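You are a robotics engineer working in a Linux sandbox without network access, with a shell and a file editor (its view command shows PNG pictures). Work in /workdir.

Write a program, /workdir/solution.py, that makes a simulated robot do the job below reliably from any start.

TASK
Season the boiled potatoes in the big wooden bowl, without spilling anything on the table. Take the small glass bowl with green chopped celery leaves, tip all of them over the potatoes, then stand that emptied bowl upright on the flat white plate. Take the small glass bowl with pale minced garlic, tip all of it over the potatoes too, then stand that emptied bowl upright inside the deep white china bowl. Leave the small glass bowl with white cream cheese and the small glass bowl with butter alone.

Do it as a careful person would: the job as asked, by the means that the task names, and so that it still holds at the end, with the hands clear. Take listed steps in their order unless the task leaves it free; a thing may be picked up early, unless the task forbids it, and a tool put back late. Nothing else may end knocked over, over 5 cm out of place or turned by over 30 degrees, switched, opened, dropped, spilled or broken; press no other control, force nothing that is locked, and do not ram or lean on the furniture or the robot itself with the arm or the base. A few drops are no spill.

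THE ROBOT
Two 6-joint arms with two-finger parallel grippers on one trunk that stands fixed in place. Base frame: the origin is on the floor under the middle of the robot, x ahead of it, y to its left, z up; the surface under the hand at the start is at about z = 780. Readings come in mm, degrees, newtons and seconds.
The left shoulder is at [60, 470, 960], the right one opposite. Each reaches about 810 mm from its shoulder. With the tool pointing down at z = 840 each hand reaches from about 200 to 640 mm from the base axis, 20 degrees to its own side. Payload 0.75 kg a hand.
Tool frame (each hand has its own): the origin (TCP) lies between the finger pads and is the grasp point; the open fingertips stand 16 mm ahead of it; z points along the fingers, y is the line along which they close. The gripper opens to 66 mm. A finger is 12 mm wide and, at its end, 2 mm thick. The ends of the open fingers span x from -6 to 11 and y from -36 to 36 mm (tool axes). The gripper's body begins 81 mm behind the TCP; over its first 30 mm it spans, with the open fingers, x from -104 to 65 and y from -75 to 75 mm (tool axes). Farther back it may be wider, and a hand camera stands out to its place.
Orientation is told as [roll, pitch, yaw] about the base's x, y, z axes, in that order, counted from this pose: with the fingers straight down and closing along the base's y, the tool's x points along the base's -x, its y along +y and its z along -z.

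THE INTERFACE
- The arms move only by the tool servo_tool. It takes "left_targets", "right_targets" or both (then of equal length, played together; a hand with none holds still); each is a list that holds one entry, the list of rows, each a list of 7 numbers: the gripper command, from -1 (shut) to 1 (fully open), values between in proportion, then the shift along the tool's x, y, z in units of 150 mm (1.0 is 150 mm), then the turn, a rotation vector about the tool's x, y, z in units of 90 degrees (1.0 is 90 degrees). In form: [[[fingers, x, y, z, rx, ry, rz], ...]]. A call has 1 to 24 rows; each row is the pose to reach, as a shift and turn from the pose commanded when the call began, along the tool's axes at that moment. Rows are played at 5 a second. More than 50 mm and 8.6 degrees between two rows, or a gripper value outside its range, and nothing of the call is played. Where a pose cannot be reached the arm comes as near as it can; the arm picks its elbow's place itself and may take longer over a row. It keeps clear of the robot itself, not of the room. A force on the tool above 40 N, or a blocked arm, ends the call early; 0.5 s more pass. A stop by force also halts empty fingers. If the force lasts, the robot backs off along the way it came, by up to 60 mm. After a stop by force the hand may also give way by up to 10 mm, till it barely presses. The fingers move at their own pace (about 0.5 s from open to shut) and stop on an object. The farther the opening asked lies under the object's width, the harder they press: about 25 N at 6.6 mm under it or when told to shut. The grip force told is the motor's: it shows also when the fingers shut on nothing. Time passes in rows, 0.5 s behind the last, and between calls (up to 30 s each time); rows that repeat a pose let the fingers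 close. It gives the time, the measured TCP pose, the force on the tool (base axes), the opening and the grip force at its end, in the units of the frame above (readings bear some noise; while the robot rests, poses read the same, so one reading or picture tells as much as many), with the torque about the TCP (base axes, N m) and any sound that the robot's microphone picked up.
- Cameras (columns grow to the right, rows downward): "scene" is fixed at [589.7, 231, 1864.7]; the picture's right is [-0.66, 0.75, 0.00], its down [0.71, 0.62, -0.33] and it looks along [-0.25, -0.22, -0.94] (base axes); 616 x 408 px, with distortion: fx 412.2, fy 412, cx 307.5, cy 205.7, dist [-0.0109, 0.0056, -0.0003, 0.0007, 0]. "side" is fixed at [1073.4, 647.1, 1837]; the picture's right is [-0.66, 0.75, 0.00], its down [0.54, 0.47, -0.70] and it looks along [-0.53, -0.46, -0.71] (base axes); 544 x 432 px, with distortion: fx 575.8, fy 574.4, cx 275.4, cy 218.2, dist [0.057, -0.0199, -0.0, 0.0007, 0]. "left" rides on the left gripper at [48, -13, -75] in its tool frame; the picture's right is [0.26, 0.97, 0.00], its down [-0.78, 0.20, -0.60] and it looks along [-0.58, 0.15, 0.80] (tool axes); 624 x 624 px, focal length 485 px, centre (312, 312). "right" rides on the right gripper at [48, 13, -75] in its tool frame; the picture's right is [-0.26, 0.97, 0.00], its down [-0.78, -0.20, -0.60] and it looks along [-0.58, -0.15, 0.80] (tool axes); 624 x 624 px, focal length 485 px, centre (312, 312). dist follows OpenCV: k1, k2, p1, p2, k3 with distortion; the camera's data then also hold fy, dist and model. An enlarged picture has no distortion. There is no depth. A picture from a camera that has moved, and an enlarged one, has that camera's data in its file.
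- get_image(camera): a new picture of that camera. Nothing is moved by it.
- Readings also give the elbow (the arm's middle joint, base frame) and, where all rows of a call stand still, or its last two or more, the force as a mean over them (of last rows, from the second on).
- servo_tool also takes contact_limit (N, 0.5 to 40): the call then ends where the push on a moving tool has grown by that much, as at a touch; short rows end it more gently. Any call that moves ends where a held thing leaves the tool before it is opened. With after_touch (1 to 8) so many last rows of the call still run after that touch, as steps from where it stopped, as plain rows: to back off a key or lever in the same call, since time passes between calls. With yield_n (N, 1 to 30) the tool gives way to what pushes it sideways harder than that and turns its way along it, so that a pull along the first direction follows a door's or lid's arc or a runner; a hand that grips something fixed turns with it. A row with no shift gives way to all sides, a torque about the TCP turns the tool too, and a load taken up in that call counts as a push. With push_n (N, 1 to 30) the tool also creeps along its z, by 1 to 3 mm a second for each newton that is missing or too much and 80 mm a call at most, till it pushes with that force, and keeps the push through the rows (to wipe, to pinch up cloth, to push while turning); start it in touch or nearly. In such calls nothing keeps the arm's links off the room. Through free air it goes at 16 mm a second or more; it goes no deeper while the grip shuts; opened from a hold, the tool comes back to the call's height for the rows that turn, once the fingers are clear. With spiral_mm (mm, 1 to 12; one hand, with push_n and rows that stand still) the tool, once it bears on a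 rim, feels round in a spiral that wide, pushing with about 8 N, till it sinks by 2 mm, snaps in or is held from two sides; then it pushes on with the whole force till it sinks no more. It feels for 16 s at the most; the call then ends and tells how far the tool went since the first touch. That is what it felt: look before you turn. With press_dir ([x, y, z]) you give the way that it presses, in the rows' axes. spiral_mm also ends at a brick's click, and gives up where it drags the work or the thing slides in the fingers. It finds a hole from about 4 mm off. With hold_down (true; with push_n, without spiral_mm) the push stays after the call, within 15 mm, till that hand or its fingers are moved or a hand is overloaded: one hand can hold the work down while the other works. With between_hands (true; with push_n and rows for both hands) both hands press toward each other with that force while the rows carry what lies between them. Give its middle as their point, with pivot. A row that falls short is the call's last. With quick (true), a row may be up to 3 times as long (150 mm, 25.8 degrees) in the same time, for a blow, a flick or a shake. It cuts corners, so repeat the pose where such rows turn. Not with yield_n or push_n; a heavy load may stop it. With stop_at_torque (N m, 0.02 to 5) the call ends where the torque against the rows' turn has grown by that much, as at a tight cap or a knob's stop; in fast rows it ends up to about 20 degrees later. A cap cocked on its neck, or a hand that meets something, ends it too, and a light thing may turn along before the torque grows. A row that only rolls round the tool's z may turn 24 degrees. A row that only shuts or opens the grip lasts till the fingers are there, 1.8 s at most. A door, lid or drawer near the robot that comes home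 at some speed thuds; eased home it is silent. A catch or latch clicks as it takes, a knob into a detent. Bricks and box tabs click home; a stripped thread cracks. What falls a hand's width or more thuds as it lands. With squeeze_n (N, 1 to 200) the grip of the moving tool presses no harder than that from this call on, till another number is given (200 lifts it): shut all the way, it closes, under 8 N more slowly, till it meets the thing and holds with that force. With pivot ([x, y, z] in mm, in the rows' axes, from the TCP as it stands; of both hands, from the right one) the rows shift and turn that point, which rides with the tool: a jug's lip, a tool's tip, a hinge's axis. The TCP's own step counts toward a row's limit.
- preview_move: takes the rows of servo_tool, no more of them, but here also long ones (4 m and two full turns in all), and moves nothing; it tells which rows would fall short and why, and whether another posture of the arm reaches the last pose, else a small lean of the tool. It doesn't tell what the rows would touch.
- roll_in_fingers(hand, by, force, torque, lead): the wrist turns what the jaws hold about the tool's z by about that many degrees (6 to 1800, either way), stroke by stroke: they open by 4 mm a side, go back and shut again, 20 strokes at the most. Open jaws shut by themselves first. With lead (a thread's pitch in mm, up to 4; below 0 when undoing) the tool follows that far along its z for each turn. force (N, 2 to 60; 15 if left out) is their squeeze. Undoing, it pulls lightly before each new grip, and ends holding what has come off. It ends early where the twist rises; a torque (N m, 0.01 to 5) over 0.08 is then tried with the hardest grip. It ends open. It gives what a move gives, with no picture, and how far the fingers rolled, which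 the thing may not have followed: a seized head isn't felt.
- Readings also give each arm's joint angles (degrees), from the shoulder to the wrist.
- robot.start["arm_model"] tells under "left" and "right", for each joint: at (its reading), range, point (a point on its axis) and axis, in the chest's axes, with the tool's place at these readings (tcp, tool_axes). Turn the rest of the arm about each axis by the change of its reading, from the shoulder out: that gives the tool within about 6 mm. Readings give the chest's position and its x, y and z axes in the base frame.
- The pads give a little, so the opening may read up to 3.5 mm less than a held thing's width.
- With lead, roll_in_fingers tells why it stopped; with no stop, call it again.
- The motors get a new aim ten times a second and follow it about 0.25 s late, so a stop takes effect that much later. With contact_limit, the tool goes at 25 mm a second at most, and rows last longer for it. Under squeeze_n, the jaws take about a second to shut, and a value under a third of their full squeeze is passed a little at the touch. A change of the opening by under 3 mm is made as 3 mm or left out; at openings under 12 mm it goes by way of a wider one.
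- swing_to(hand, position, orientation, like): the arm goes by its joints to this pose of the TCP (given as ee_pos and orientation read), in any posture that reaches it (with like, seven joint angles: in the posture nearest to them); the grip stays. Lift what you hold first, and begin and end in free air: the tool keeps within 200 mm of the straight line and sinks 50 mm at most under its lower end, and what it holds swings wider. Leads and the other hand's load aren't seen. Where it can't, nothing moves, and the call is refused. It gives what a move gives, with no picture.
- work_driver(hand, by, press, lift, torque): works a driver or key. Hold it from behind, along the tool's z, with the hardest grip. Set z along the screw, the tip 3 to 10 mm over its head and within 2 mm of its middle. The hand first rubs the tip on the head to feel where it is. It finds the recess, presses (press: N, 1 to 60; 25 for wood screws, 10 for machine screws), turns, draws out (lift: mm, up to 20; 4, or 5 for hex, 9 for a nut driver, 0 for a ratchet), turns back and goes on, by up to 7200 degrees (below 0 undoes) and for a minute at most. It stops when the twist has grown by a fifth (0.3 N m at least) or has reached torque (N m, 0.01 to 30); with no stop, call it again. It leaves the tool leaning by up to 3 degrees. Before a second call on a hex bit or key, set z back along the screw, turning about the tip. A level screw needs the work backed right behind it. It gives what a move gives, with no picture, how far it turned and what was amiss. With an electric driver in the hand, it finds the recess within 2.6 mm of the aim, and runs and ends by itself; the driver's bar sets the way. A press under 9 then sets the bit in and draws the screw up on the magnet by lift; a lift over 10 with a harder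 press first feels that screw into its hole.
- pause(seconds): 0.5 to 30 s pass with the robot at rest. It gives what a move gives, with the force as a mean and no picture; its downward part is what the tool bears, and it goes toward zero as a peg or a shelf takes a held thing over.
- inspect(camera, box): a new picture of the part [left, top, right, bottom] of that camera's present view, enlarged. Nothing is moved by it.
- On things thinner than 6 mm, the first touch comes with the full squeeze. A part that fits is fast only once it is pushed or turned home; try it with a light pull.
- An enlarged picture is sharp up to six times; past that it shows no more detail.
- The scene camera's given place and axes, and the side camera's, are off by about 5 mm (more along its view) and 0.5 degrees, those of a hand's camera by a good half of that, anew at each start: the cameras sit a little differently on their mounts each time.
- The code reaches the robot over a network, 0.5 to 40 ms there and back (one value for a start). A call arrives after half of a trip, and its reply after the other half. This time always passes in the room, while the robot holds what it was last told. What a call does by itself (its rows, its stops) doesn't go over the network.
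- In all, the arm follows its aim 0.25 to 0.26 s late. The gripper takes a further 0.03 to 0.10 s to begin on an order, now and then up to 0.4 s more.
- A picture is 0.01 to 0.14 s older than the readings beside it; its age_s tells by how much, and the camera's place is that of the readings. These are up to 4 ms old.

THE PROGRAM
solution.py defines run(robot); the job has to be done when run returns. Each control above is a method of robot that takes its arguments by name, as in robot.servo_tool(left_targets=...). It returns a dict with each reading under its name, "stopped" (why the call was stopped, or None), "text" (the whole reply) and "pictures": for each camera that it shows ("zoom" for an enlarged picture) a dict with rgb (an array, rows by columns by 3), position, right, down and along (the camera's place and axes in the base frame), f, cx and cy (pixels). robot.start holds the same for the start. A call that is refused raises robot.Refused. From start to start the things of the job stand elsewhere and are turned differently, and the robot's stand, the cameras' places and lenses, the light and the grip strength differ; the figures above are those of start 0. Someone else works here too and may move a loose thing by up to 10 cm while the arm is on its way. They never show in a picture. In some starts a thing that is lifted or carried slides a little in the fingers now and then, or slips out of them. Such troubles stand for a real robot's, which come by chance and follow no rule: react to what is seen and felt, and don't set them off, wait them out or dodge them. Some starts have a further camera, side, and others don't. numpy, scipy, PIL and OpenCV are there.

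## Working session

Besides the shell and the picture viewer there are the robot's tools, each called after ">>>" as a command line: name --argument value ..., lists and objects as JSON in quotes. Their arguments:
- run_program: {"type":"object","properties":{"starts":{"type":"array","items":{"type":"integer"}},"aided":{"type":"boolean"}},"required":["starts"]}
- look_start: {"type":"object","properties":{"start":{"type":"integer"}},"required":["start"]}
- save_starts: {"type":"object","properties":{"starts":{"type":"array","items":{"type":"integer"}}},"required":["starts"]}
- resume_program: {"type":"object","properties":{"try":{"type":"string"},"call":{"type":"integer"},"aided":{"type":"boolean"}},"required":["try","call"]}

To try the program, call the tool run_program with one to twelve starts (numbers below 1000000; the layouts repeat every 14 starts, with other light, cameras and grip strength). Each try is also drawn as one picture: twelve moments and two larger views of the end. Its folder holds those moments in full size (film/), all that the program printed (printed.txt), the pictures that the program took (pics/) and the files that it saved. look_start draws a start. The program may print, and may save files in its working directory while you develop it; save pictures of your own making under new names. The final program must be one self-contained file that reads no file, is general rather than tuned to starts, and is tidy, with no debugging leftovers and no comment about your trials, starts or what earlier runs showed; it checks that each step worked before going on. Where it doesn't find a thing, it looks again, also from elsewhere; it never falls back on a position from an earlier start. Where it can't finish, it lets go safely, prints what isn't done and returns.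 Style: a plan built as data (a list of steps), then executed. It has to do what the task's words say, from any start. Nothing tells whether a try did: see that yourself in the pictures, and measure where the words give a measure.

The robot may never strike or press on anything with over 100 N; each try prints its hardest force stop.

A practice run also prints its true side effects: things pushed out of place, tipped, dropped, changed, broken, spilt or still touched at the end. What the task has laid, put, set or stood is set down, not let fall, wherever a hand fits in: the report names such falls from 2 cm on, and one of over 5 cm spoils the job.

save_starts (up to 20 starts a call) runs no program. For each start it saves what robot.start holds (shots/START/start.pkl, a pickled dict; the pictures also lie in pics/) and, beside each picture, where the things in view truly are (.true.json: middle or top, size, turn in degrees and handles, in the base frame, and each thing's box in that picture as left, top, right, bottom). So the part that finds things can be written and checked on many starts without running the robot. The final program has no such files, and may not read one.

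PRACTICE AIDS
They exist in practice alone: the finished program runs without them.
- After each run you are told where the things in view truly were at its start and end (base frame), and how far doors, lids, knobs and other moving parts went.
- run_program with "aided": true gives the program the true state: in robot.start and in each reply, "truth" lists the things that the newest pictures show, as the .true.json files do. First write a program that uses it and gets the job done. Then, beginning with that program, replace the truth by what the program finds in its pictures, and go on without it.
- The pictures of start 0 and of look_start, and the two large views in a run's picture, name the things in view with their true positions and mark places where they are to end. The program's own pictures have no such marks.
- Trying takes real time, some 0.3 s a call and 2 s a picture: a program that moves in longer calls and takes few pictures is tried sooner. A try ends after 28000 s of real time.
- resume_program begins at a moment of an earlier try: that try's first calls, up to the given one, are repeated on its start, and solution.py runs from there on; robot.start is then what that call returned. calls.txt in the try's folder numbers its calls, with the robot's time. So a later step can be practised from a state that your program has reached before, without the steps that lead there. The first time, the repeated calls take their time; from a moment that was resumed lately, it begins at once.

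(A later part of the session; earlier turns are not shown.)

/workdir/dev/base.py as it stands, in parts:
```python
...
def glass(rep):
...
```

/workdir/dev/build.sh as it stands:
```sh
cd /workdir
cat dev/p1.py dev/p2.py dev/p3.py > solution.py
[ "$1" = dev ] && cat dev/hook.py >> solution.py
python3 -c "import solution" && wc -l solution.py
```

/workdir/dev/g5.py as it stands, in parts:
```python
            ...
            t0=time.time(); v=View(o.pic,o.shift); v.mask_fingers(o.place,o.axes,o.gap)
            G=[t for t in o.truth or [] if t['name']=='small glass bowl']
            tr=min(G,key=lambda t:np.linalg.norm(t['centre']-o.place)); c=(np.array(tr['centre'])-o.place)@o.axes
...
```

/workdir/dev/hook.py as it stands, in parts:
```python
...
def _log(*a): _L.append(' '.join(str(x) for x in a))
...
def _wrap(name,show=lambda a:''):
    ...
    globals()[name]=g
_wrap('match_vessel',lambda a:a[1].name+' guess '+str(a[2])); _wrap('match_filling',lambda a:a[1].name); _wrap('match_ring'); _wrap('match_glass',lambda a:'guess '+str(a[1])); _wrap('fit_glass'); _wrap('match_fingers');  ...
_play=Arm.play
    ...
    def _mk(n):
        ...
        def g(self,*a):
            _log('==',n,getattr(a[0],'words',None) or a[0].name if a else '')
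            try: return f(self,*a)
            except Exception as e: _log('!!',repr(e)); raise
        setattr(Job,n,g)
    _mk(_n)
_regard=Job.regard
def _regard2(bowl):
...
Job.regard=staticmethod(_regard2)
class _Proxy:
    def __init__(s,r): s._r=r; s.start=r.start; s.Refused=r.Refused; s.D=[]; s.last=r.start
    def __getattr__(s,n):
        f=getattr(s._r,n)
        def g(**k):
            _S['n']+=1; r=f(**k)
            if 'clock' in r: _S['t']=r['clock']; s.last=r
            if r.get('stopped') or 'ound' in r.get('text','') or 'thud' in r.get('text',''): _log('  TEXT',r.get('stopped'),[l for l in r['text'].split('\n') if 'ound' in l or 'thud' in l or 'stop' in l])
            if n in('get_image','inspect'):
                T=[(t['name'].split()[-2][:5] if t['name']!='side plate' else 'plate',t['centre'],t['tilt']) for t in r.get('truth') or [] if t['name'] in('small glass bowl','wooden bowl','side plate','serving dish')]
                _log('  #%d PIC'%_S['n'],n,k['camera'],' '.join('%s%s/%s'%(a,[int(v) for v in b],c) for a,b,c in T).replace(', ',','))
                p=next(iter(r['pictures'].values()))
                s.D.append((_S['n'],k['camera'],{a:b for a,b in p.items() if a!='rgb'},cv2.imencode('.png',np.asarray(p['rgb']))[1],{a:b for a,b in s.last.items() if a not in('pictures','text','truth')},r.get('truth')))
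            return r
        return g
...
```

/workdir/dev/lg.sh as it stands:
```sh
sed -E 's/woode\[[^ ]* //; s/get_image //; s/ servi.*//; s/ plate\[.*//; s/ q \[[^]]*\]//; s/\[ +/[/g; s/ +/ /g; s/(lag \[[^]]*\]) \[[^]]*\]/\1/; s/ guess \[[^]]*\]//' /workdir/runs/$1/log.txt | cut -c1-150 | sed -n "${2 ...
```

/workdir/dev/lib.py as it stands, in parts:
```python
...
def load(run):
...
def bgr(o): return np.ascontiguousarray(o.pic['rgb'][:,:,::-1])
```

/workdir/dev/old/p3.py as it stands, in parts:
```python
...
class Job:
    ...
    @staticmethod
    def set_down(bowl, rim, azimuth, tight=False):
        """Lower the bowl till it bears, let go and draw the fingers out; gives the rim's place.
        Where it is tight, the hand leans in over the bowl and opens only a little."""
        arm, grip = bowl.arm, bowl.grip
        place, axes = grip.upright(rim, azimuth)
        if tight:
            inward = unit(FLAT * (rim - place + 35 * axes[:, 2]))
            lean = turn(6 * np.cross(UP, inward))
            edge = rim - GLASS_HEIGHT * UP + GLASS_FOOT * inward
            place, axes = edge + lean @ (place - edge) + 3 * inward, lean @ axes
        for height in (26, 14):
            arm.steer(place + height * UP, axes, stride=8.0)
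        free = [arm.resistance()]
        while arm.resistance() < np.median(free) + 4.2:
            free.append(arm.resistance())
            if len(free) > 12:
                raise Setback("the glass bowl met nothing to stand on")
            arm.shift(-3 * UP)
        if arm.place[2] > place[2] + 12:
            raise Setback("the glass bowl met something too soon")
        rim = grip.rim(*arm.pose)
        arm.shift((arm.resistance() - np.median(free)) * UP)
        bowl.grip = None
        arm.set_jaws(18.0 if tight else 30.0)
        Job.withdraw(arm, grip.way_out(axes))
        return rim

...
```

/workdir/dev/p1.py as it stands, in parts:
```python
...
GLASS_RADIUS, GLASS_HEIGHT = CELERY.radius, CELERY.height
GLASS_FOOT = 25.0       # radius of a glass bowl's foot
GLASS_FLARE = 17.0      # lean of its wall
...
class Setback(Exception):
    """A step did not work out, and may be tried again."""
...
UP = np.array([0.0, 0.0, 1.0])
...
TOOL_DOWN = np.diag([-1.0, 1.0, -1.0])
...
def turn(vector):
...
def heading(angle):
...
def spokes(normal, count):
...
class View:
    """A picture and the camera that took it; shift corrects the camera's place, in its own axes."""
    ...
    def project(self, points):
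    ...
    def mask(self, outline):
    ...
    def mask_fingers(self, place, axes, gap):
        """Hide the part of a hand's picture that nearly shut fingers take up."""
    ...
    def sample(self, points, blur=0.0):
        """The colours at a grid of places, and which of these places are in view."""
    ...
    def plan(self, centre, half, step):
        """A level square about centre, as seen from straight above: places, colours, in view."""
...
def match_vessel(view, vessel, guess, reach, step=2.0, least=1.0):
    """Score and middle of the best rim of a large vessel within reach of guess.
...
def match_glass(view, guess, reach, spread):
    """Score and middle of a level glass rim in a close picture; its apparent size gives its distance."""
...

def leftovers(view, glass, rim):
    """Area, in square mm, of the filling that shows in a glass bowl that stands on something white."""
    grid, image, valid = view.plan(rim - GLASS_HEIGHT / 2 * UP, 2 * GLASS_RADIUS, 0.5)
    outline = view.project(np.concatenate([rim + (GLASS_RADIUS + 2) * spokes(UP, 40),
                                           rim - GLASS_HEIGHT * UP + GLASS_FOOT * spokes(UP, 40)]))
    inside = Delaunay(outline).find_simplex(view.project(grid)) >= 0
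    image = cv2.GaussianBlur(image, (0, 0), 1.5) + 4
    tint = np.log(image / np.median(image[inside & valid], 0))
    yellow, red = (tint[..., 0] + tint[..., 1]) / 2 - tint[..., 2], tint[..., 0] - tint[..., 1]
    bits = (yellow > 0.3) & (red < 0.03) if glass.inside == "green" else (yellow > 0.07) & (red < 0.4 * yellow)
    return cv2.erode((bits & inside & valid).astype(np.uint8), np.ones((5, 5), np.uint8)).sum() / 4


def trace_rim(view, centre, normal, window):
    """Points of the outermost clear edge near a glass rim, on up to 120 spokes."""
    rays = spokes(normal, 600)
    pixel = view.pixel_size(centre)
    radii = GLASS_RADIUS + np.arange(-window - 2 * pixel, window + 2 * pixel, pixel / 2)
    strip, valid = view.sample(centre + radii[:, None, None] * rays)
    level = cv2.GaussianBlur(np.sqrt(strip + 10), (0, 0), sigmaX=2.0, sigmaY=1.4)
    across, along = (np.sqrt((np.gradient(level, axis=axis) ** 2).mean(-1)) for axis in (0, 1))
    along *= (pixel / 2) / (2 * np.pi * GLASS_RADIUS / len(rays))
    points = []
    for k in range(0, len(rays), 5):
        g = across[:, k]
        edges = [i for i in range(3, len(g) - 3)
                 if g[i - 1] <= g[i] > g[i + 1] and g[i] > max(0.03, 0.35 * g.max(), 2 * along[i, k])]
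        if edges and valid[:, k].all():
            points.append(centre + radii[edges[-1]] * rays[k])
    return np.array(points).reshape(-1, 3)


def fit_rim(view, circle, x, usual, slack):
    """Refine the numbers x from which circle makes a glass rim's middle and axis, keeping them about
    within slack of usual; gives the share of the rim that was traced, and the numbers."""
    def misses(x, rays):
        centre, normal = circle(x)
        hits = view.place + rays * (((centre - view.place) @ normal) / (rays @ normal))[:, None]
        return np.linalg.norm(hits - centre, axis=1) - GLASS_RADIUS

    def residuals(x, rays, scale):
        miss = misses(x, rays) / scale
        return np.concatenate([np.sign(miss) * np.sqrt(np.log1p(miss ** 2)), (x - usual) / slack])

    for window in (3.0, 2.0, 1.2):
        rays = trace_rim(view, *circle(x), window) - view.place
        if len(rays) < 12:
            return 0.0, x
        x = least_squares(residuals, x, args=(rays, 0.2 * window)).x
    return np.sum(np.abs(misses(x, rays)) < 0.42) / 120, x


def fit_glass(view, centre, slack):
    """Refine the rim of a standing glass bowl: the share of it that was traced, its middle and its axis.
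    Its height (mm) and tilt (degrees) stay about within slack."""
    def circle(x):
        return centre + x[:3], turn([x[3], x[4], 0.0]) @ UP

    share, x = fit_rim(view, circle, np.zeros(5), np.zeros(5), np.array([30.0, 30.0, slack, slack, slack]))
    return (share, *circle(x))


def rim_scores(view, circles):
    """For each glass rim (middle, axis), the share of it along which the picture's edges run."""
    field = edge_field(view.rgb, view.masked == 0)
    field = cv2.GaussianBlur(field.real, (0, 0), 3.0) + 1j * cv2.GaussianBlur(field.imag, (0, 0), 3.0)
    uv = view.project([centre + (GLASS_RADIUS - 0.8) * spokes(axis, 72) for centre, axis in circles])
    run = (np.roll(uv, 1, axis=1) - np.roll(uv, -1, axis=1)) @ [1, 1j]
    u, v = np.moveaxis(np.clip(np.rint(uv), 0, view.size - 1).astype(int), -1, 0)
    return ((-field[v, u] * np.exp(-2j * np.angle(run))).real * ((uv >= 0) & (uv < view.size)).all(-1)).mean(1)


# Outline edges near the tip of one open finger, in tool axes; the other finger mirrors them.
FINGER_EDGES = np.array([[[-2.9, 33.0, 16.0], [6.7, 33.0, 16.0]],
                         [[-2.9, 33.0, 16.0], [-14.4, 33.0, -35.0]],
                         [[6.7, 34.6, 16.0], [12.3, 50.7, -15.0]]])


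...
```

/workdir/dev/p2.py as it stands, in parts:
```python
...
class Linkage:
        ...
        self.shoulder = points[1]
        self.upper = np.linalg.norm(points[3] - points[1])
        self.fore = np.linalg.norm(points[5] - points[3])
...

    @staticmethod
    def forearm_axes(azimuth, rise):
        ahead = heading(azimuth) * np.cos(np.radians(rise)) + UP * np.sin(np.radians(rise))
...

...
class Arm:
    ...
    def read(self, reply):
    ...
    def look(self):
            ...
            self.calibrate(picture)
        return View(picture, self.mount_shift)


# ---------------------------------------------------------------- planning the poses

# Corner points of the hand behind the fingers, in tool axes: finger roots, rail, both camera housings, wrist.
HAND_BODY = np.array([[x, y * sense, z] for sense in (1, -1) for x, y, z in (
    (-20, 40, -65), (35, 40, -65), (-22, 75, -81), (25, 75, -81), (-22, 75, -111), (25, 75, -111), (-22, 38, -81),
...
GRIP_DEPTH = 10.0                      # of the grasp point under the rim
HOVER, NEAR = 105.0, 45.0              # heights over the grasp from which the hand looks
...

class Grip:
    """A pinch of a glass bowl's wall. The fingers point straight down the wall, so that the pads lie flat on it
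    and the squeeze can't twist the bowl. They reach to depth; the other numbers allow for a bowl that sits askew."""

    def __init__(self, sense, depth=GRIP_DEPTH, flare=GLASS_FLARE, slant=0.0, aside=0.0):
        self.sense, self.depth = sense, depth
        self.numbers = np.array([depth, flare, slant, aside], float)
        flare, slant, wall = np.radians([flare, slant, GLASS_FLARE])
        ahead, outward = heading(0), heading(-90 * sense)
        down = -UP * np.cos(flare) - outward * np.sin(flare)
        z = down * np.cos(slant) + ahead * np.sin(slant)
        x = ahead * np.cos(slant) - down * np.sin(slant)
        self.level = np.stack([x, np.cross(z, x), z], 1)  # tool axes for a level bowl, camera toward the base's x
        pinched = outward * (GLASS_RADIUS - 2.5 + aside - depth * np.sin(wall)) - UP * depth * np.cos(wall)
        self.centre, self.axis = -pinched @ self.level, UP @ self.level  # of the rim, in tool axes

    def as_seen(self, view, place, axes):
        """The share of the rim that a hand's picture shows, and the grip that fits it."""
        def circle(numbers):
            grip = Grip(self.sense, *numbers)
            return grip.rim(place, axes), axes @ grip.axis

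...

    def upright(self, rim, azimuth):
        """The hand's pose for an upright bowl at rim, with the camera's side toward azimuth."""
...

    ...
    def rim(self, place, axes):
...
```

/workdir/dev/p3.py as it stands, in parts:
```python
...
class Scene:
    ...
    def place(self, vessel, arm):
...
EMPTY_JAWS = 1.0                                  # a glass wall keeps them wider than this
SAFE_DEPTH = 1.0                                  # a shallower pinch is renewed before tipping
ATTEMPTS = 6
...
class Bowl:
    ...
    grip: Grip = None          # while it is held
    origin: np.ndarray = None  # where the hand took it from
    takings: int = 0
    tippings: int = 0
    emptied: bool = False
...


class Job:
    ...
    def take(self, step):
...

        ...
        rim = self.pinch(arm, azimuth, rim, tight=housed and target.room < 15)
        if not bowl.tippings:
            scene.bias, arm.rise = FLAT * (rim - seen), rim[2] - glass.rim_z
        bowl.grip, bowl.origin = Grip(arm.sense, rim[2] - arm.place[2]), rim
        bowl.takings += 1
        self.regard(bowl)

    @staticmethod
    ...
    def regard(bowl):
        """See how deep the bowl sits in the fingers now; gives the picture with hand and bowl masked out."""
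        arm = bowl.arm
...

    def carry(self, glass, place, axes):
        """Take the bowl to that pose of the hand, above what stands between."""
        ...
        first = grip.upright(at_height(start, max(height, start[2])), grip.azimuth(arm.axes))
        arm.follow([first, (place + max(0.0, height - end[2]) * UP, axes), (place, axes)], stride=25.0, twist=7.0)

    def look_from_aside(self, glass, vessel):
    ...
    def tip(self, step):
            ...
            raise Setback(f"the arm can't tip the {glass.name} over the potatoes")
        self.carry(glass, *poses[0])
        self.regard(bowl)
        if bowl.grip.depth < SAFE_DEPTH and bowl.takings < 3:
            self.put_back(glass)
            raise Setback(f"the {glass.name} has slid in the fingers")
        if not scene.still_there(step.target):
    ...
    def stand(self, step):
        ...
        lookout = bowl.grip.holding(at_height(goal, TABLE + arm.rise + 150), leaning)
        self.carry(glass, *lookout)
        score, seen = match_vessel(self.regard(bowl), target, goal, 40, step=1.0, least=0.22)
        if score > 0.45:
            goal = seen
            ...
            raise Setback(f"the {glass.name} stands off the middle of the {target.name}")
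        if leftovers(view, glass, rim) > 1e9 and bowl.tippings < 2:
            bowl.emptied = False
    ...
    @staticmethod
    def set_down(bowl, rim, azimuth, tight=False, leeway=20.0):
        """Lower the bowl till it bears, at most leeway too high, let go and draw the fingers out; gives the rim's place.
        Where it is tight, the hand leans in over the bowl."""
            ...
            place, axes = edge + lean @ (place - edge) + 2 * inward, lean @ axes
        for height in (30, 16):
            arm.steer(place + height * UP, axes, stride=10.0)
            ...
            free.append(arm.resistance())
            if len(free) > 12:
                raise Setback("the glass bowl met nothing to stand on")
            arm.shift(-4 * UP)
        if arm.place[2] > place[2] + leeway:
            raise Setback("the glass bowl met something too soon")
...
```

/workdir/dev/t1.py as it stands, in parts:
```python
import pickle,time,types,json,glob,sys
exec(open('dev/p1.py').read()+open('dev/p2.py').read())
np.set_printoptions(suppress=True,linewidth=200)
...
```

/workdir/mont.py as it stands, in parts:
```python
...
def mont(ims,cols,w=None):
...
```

View /workdir/tmp/a.png

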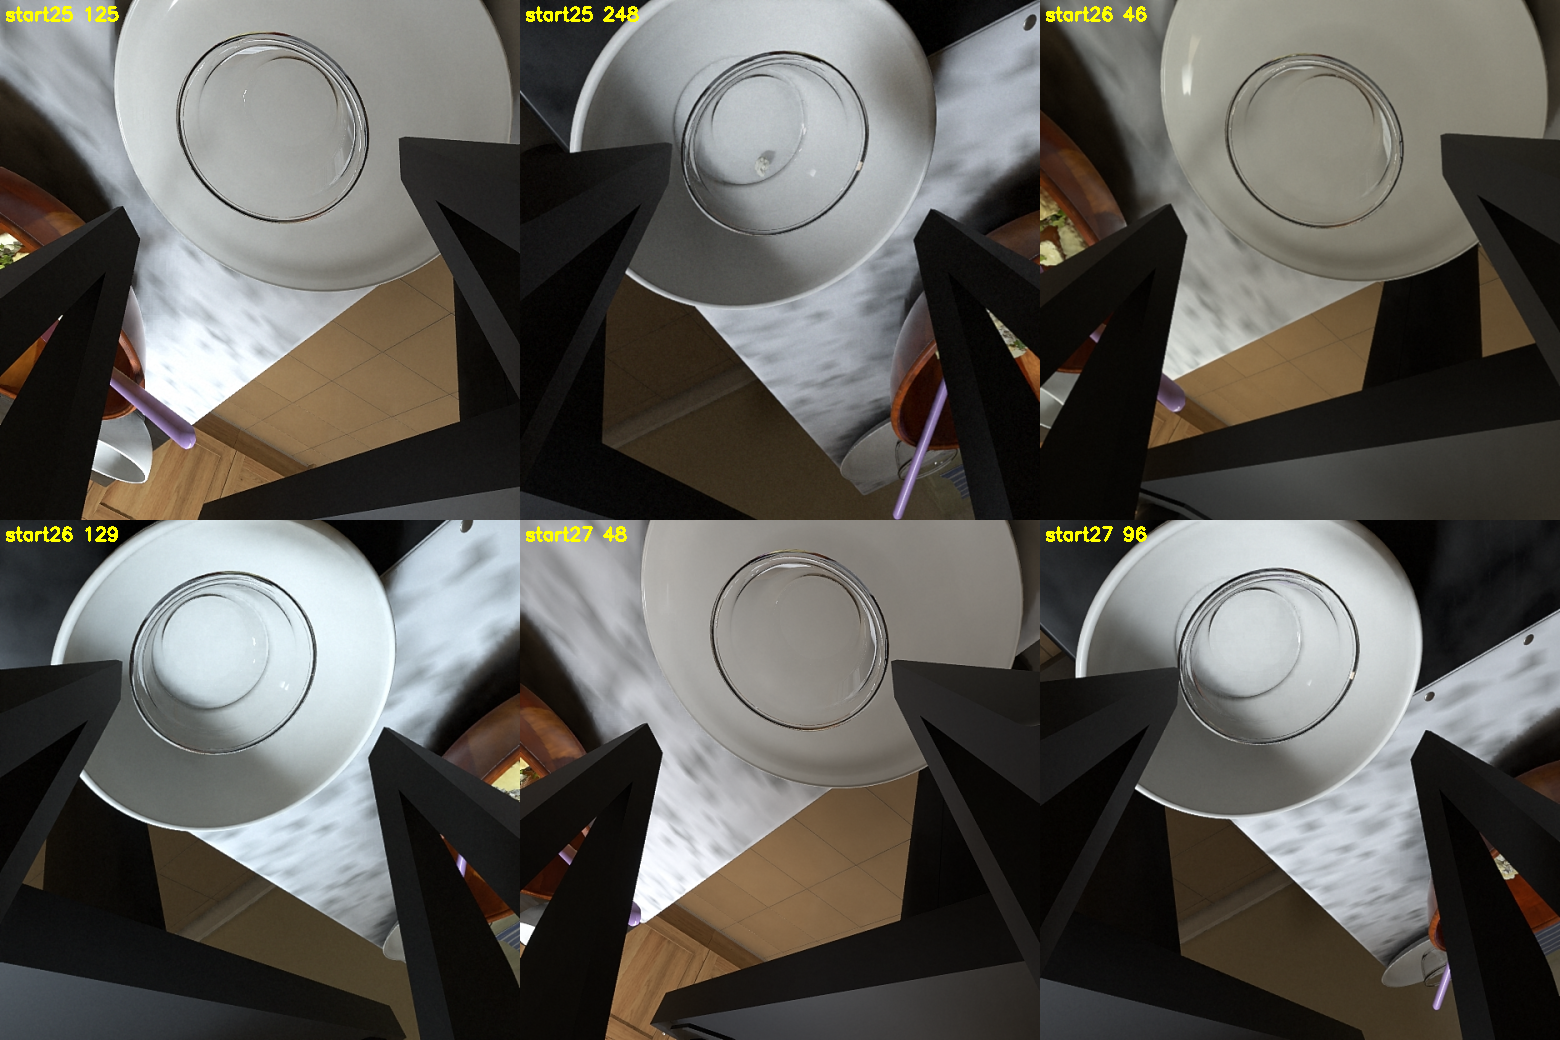

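```bash
cd /workdir; python3 - <<'EOF'
exec(open('/workdir/dev/lib.py').read())
D=load('016_start25'); ims=[]
for n,(x0,y0,s) in ((221,(280,60,340)),(223,(280,60,340)),(232,(280,60,340)),(248,(180,50,260))):
    im=(255*(bgr(D[n])/255.)**0.5).astype(np.uint8)[y0:y0+s,x0:x0+s]; ims.append(cv2.resize(im,(680,680),interpolation=cv2.INTER_CUBIC))
cv2.imwrite('tmp/a.png',mont(ims,2))
EOF
sh dev/lg.sh 016_start25 1 999 | awk '/#21[0-9] |#22[0-9] |#23[0-3] /'
```

```text
 #210 PIC left glass[457,-206,807]/0
 #211 l n6 [525.2 393. 874.5] lag [0.5 -0.1 5.8] F [3.4 0.5 6.5] gap 34.3 res 5.6 t 292
 #212 l n2 [527.7 392. 854.9] lag [-1. -0.1 5.5] F [0.3 0.8 6.5] gap 34.3 res 5.5 t 293
 #213 PIC left glass[457,-206,807]/0
 #214 l n2 [530. 390.2 835.4] lag [-4.1 0.8 0.9] F [-14.1 3.6 2.6] gap 34.3 res 1.5 t 294
 #215 l n2 [536.7 386.9 824.2] lag [-4.5 0.4 -0.6] F [-14.2 2.7 3.9] gap 34.3 res 1.3 t 295
 #216 PIC left glass[457,-206,807]/0
 #217 l n4 [538.6 386.7 824.8] lag [-2.6 0.2 0. ] F [-5.6 1.5 3.3] gap 6.7 res 1.4 t 297
 #218 l n1 [539.8 385.8 817. ] lag [-2.9 0.7 0.4] F [-14.2 2.8 3.9] gap 6.7 res 1.8 t 298
 #219 l n1 [541.6 385.2 811.2] lag [-2.9 1.4 0.8] F [-13.6 2.7 5.1] gap 6.7 res 2.5 t 298
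 #220 l n4 [542.9 384.4 811.8] lag [-1.6 0.6 1.4] F [-12.6 1.6 5.7] gap 2.9 res 3.1 t 300
 #221 PIC left glass[457,-206,807]/0
 #222 l n18 [510.8 126.3 958.9] lag [-2.7 4.9 -1.6] F [-20.9 14.6 -6.6] gap 2.9 res -3.6 t 305
 #223 PIC left glass[457,-206,807]/0
 #224 PIC scene glass[457,-206,807]/0
 #227 l n53 [557.2 91.5 1012.1] lag [0.3 0.5 -1.9] F [-14.8 7. 7. ] gap 2.4 res 1.9 t 318
 #228 l n9 [556.3 91.5 1012.1] lag [-0.6 0.5 -1.9] F [5.5 -2.3 0.5] gap 2.4 res -0.8 t 320
 #230 l n38 [512.7 120.5 937.9] lag [-0.8 -0.9 -22.6] F [18.9 -14.2 -1.8] gap 2.4 res -12.1 t 329
 #231 l n13 [385.9 337.6 939.9] lag [-0.9 -0.2 1.8] F [4.7 -4.1 3.3] gap 2.2 res 2.3 t 332
 #232 PIC left glass[457,-206,807]/0
 #233 l n4 [392. 335.9 899. ] lag [-5.3 0.4 -0.5] F [-12.6 3.8 -0.7] gap 2.2 res -0.5 t 334
```

View /workdir/tmp/a.png

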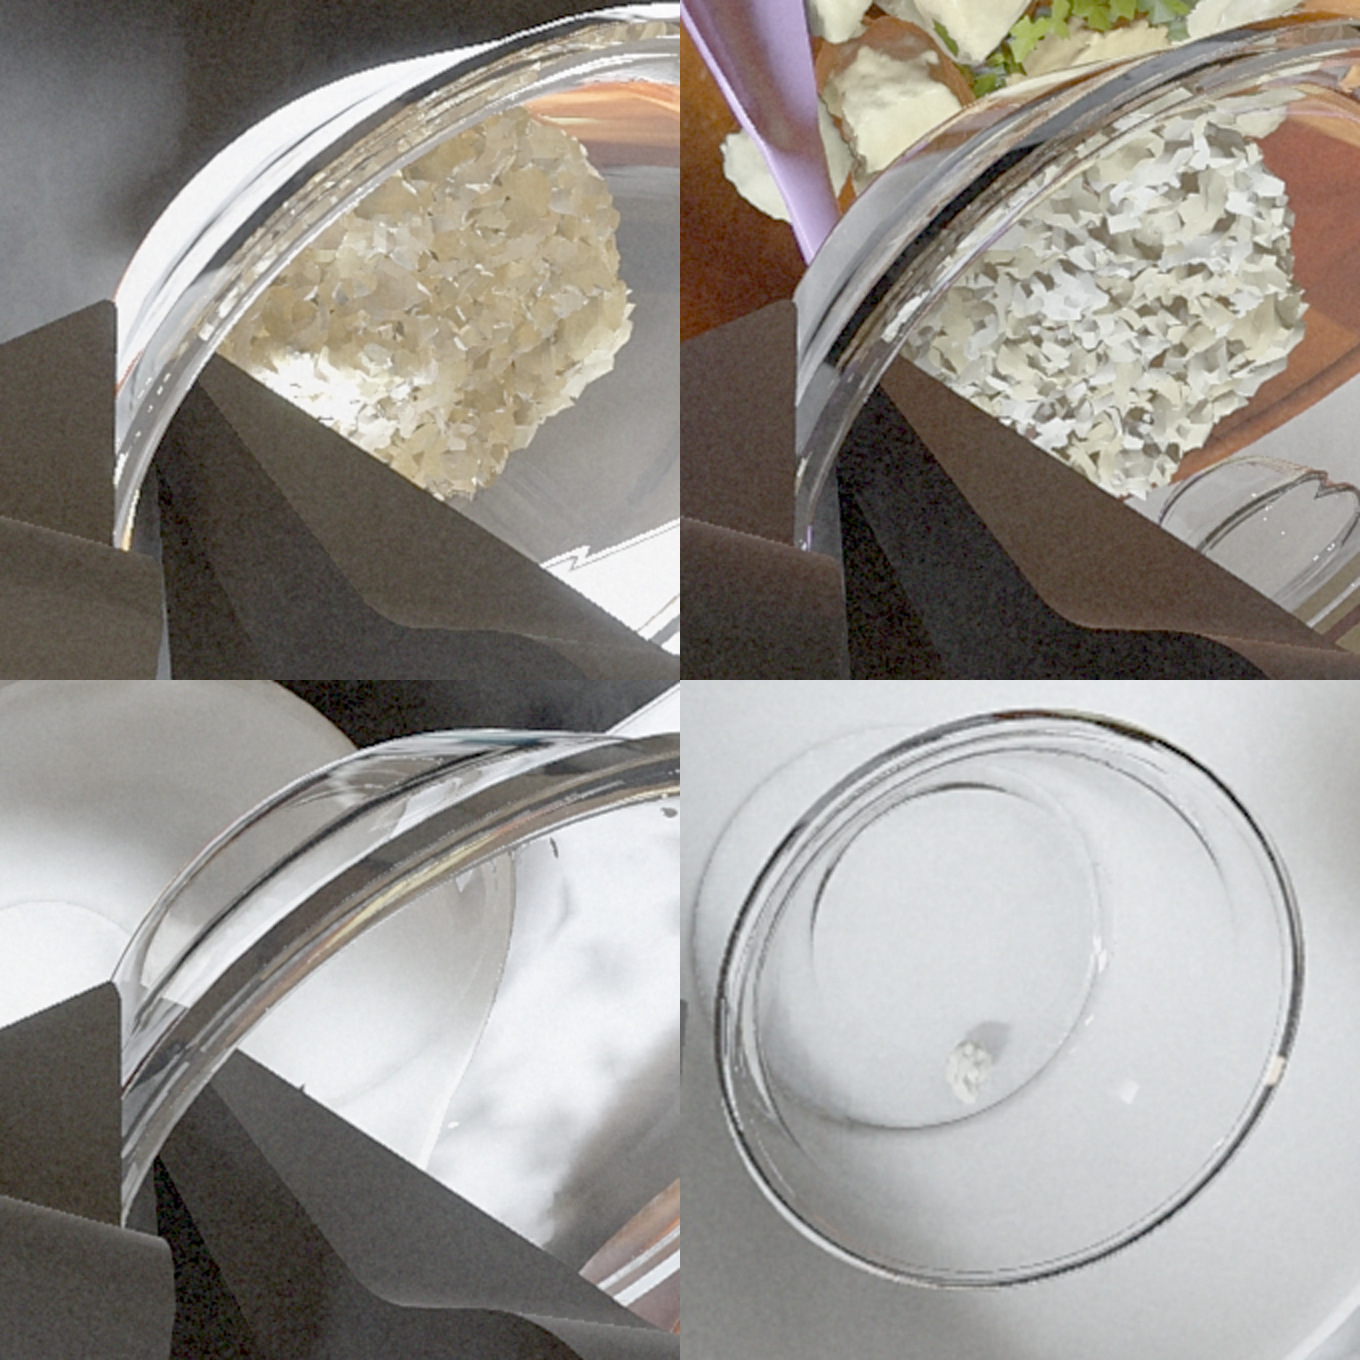

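```bash
cd /workdir; cat > dev/l1.py <<'EOF'
exec(open('/workdir/dev/lib.py').read())
from scipy.ndimage import median_filter, grey_opening
def left2(view,rim):
    grid,image,valid=view.plan(rim-GLASS_HEIGHT/2*UP,1.6*GLASS_RADIUS,0.5)
    outline=view.project(np.concatenate([rim+(GLASS_RADIUS+1)*spokes(UP,40),rim-GLASS_HEIGHT*UP+GLASS_FOOT*spokes(UP,40)]))
    inside=(Delaunay(outline).find_simplex(view.project(grid))>=0)&valid
    t=np.log(cv2.GaussianBlur(image,(0,0),1.5)+4)
    yellow=t[...,1]-t[...,2]-np.maximum(t[...,0]-t[...,1]-np.median((t[...,0]-t[...,1])[inside]),0)*K
    y8=np.clip((yellow-np.median(yellow[inside]))*250+64,0,255).astype(np.uint8)
    blob=(y8.astype(float)-cv2.medianBlur(y8,41))/250
    blob=cv2.erode(blob,cv2.getStructuringElement(cv2.MORPH_ELLIPSE,(7,7)))*inside
    return blob,image
K=1.0
ims=[]
for run in sys.argv[1:]:
    D=load(run); last={}
    for n,o in D.items():
        if o.cam in('left','right'):
            if o.gap>60 and last.get(o.cam,99)<15 and o.truth:
                v=View(o.pic,o.shift)
                G=[t for t in o.truth if t['name']=='small glass bowl']
                tr=min(G,key=lambda t:np.linalg.norm(t['centre']-o.place)); c=np.array(tr['centre'])+20*UP
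                if tr['centre'][2]>803:
                    sc,c=match_glass(v,c,25,0.12); sh,c,ax=fit_glass(v,c,8.0)
                    b,im=left2(v,c); k=np.unravel_index(b.argmax(),b.shape)
                    im=np.ascontiguousarray((255*(im/255.)**0.8).astype(np.uint8)[:,:,::-1]); cv2.circle(im,k[::-1],14,(0,0,255),1)
                    cv2.putText(im,run[:3]+run[9:]+' %d %.3f'%(n,b.max()),(5,18),0,0.55,(0,0,255),2); ims.append(im)
            last[o.cam]=o.gap
cv2.imwrite('/workdir/tmp/a.png',mont(ims,7))
EOF
python3 dev/l1.py $(ls runs | grep -E "^(007|013|016)")
```

```text
(no output)
```

View /workdir/tmp/a.png

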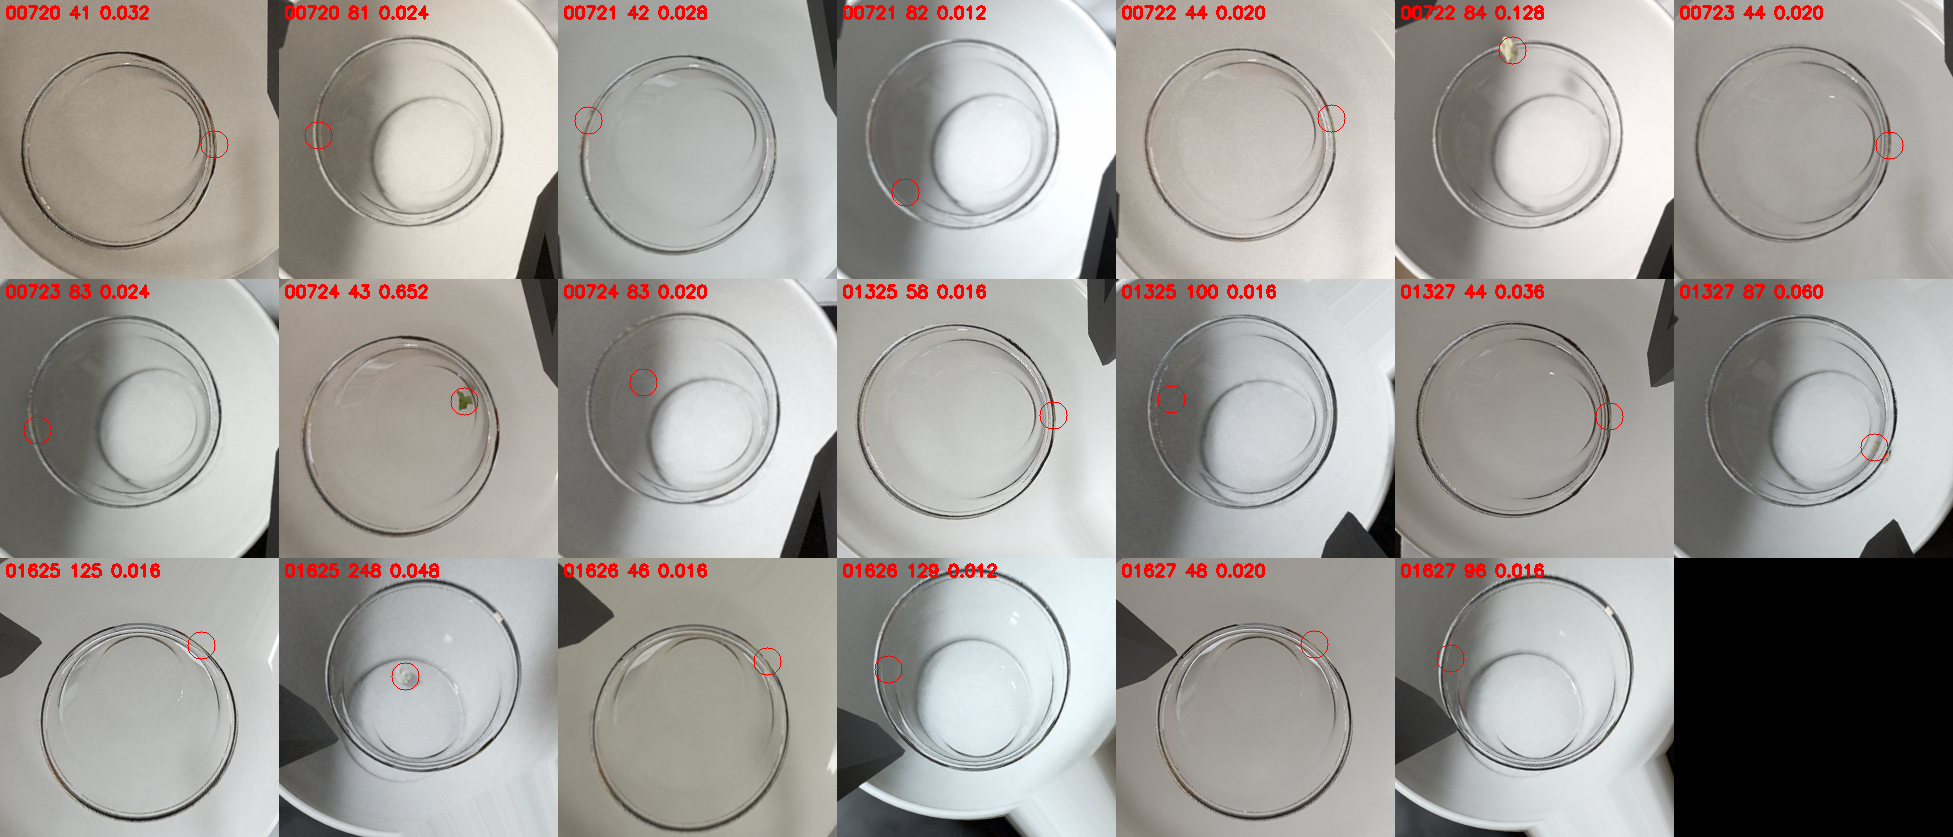

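```bash
cd /workdir; mkdir -p dev/old2; cp dev/p?.py dev/hook.py dev/old2/; python3 - <<'EOF'
import re
def sub(s,a,b):
    assert s.count(a)==1,(s.count(a),a)
    return s.replace(a,b)
def between(s,a,b,new):
    i=s.index(a); j=s.index(b,i); return s[:i]+new+s[j:]
s=open('dev/p1.py').read()
s=between(s,'def leftovers(','def trace_rim(','''def shows_leftovers(view, glass, rim):
    """Whether a glass bowl that stands on something white holds a spot that is yellower or greener than its ground."""
    grid, image, valid = view.plan(rim - GLASS_HEIGHT / 2 * UP, 1.6 * GLASS_RADIUS, 0.5)
    outline = view.project(np.concatenate([rim + (GLASS_RADIUS + 1) * spokes(UP, 40),
                                           rim - GLASS_HEIGHT * UP + GLASS_FOOT * spokes(UP, 40)]))
    inside = valid & (Delaunay(outline).find_simplex(view.project(grid)) >= 0)
    tint = np.log(cv2.GaussianBlur(image, (0, 0), 1.5) + 4)
    red, green, blue = np.moveaxis(tint - np.median(tint[inside], 0), -1, 0)
    yellow = np.clip(64 + 250 * (green - blue - np.maximum(red - green, 0)), 0, 255).astype(np.uint8)
    spots = cv2.erode((yellow / 250 - cv2.medianBlur(yellow, 41) / 250), cv2.getStructuringElement(cv2.MORPH_ELLIPSE, (7, 7)))
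    return spots[inside].max() > (0.2 if glass.inside == "green" else 0.036)


def filling_pattern(view, rim, axes, half):
    """The fine pattern of a held bowl's filling, much the same in any light; axes are those of the bowl."""
    ticks = np.arange(-half, half, 0.3)
    image, valid = view.sample(rim + (np.stack(np.meshgrid(ticks, ticks, 0.0), -1)[:, :, 0] + [2, 0, -25]) @ axes.T)
    level = np.log(cv2.GaussianBlur(image.mean(-1), (0, 0), 1.0) + 10)
    edges = np.log(np.hypot(cv2.Sobel(level, cv2.CV_32F, 1, 0), cv2.Sobel(level, cv2.CV_32F, 0, 1)) + 0.05)
    return (edges - cv2.GaussianBlur(edges, (0, 0), 5)) * cv2.erode(valid.astype(np.uint8), np.ones((9, 9), np.uint8))


''')
s=between(s,'def fit_rim(','# Outline edges near','''def fit_glass(view, centre, slack):
    """Refine the rim of a standing glass bowl: the share of it that was traced, its middle and its axis.
    Its height (mm) and tilt (degrees) stay about within slack."""
    def circle(x):
        return centre + x[:3], turn([x[3], x[4], 0.0]) @ UP

    def misses(x, rays):
        middle, normal = circle(x)
        hits = view.place + rays * (((middle - view.place) @ normal) / (rays @ normal))[:, None]
        return np.linalg.norm(hits - middle, axis=1) - GLASS_RADIUS

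    def residuals(x, rays, scale):
        miss = misses(x, rays) / scale
        return np.concatenate([np.sign(miss) * np.sqrt(np.log1p(miss ** 2)), x / [30.0, 30.0, slack, slack, slack]])

    x = np.zeros(5)
    for window in (3.0, 2.0, 1.2):
        rays = trace_rim(view, *circle(x), window) - view.place
        if len(rays) < 12:
            return (0.0, *circle(x))
        x = least_squares(residuals, x, args=(rays, 0.2 * window)).x
    return (np.sum(np.abs(misses(x, rays)) < 0.42) / 120, *circle(x))


''')
open('dev/p1.py','w').write(s)

s=open('dev/p2.py').read()
s=between(s,'class Grip:','    def upright(self','''class Grip:
    """A pinch of a glass bowl's wall, that deep under the rim. The fingers point straight down the wall,
    so that the pads lie flat on it and the squeeze can't twist the bowl."""

    def __init__(self, sense, depth=GRIP_DEPTH, flare=GLASS_FLARE):
        self.sense, self.depth = sense, depth
        self.level = turn([sense * flare, 0.0, 0.0]) @ turn(180 * UP) @ TOOL_DOWN  # tool axes for a level bowl at azimuth 0
        pinched = (GLASS_RADIUS - 2.5) * heading(-90 * sense) + depth * self.level[:, 2]
        self.centre, self.axis = -pinched @ self.level, UP @ self.level  # of the rim, in tool axes

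    def pattern(self, view, place, axes, half=14.0):
        return filling_pattern(view, self.rim(place, axes), axes @ self.level.T, half)

    def as_slid(self, pattern, view, place, axes):
        """The grip for which a hand's picture shows the filling's pattern as this grip did, and how well."""
        grips = [Grip(self.sense, self.depth - slide) for slide in range(0, 24, 2)]
        scores = [cv2.matchTemplate(grip.pattern(view, place, axes, 21.0), pattern, cv2.TM_CCOEFF_NORMED).max() for grip in grips]
        return max(scores), grips[int(np.argmax(scores))]

''')
open('dev/p2.py','w').write(s)

s=open('dev/p3.py').read()
s=sub(s,'''    origin: np.ndarray = None  # where the hand took it from
''','''    origin: np.ndarray = None  # where the hand took it from
    pattern: np.ndarray = None  # of its filling, as the hand's camera saw it then
''')
s=sub(s,'''        bowl.grip, bowl.origin = Grip(arm.sense, rim[2] - arm.place[2]), rim
        bowl.takings += 1
        self.regard(bowl)
''','''        bowl.grip, bowl.origin = Grip(arm.sense, (arm.place - rim) @ arm.axes[:, 2]), rim
        bowl.takings += 1
        bowl.pattern = bowl.grip.pattern(self.regard(bowl), *arm.pose)
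''')
s=between(s,'''        """See how deep the bowl sits''','    def carry(','''        """Feel that the bowl is still in the fingers; gives the hand's picture with the fingers masked out."""
        arm = bowl.arm
        if arm.opening < EMPTY_JAWS:
            raise Setback("the glass bowl has slipped out of the fingers")
        view = arm.look()
        view.mask_fingers(*arm.pose, arm.opening)
        return view

''')
s=sub(s,'''        self.carry(glass, *poses[0])
        self.regard(bowl)
''','''        self.carry(glass, *poses[0])
        score, slid = bowl.grip.as_slid(bowl.pattern, self.regard(bowl), *arm.pose)
        if score > 0.2 and not bowl.tippings:
            bowl.grip, bowl.pattern = slid, bowl.pattern
''')
open('dev/p3.py','w').write(s)
EOF
python3 - <<'EOF'
exec(open('/workdir/dev/old2/p1.py').read()+open('/workdir/dev/old2/p2.py').read()); A=[Grip(s,d) for s in (1,-1) for d in (10,0)]
exec(open('/workdir/dev/p1.py').read()+open('/workdir/dev/p2.py').read()); B=[Grip(s,d) for s in (1,-1) for d in (10,0)]
for a,b in zip(A,B): print(np.abs(a.level-b.level).max(),a.centre,b.centre)
EOF
```

```text
1.2246467991473532e-16 [-2.33149990e-15 -3.92084950e+01  1.98723989e+00] [-7.31218173e-15 -3.92084950e+01  1.98723989e+00]
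1.2246467991473532e-16 [-2.51052594e-15 -3.92084950e+01  1.19872399e+01] [-7.31218173e-15 -3.92084950e+01  1.19872399e+01]
1.2246467991473532e-16 [-2.33149990e-15  3.92084950e+01  1.98723989e+00] [2.29112985e-15 3.92084950e+01 1.98723989e+00]
1.2246467991473532e-16 [-2.51052594e-15  3.92084950e+01  1.19872399e+01] [2.29112985e-15 3.92084950e+01 1.19872399e+01]
```

```bash
cd /workdir; python3 - <<'EOF'
def sub(s,a,b):
    assert s.count(a)==1,(s.count(a),a)
    return s.replace(a,b)
def between(s,a,b,new):
    i=s.index(a); j=s.index(b,i); return s[:i]+new+s[j:]
s=open('dev/p3.py').read()
s=sub(s,'''        score, slid = bowl.grip.as_slid(bowl.pattern, self.regard(bowl), *arm.pose)
        if score > 0.2 and not bowl.tippings:
            bowl.grip, bowl.pattern = slid, bowl.pattern
''','''        if not bowl.tippings:
            bowl.grip = bowl.grip.as_slid(bowl.pattern, arm.look_past_fingers(), *arm.pose)
''')
s=sub(s,'bowl.grip.pattern(self.regard(bowl), *arm.pose)','bowl.grip.pattern(arm.look_past_fingers(), *arm.pose)')
s=between(s,'''    @staticmethod
    def regard(''','    def carry(','')
s=sub(s,'''(place, axes)], stride=25.0, twist=7.0)
''','''(place, axes)])
        if arm.opening < EMPTY_JAWS:
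            raise Setback(f"the {glass.name} has slipped out of the fingers")
''')
s=sub(s,'''        self.regard(bowl)
        self.scene.places[glass] = self.set_down(bowl, bowl.origin, azimuth, leeway=NEAR)''','''        self.scene.places[glass] = self.set_down(bowl, bowl.origin, azimuth)''')
s=sub(s,'''        score, seen = match_vessel(self.regard(bowl), target, goal, 40, step=1.0, least=0.22)
''','''        view = arm.look_past_fingers()
        view.mask(view.project(bowl.grip.rim(*arm.pose) + (GLASS_RADIUS + 2) * spokes(arm.axes @ bowl.grip.axis, 60)))
        score, seen = match_vessel(view, target, goal, 40, step=1.0, least=0.22)
''')
s=sub(s,'''            self.carry(glass, *lookout)
            self.regard(bowl)
''','''            self.carry(glass, *lookout)
''')
s=sub(s,"if leftovers(view, glass, rim) > 1e9 and bowl.tippings < 2:","if shows_leftovers(view, glass, rim) and bowl.tippings < 2:")
s=sub(s,"def set_down(bowl, rim, azimuth, tight=False, leeway=20.0):","def set_down(bowl, rim, azimuth, tight=False):")
s=sub(s,"Lower the bowl till it bears, at most leeway too high, let go","Lower the bowl till it bears, let go")
s=sub(s,"place[2] + leeway:","place[2] + 27:")
s=sub(s,"for height in (30, 16):","for height in (36, 22):")
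s=sub(s,"len(free) > 12","len(free) > 14")
s=sub(s,"SAFE_DEPTH = 1.0 ","SAFE_DEPTH = -1.0")
open('dev/p3.py','w').write(s)
s=open('dev/p2.py').read()
s=between(s,'''        """The grip for which a hand's picture''','    def upright(self','''        """This grip, or a shallower one for which a hand's picture shows that pattern of the filling better."""
        grips = [Grip(self.sense, self.depth - slide) for slide in range(0, 24, 2)]
        scores = [cv2.matchTemplate(grip.pattern(view, place, axes, 21.0), pattern, cv2.TM_CCOEFF_NORMED).max() for grip in grips]
        return grips[int(np.argmax(scores))] if max(scores) > 0.2 else self

''')
s=sub(s,'''        return View(picture, self.mount_shift)
''','''        return View(picture, self.mount_shift)

    def look_past_fingers(self):
        view = self.look()
        view.mask_fingers(*self.pose, self.opening)
        return view
''')
open('dev/p2.py','w').write(s)
s=open('dev/hook.py').read()
s=s.replace("_wrap('leftovers')","_wrap('shows_leftovers')")
s=between(s,'_regard=Job.regard','class _Proxy','''_slid=Grip.as_slid
def _slid2(self,*a):
    r=_slid(self,*a); _log('    grip %.1f -> %.1f'%(self.depth,r.depth),'nomatch' if r is self else ''); return r
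Grip.as_slid=_slid2
''')
s=s.replace("_log('  #%d PIC'%_S['n']","_log('  #%d PIC'%_S['n']").replace("return f(self,*a)\n","return f(self,*a)\n")
open('dev/hook.py','w').write(s)
EOF
sh dev/build.sh dev
```

```text
1147 solution.py
```

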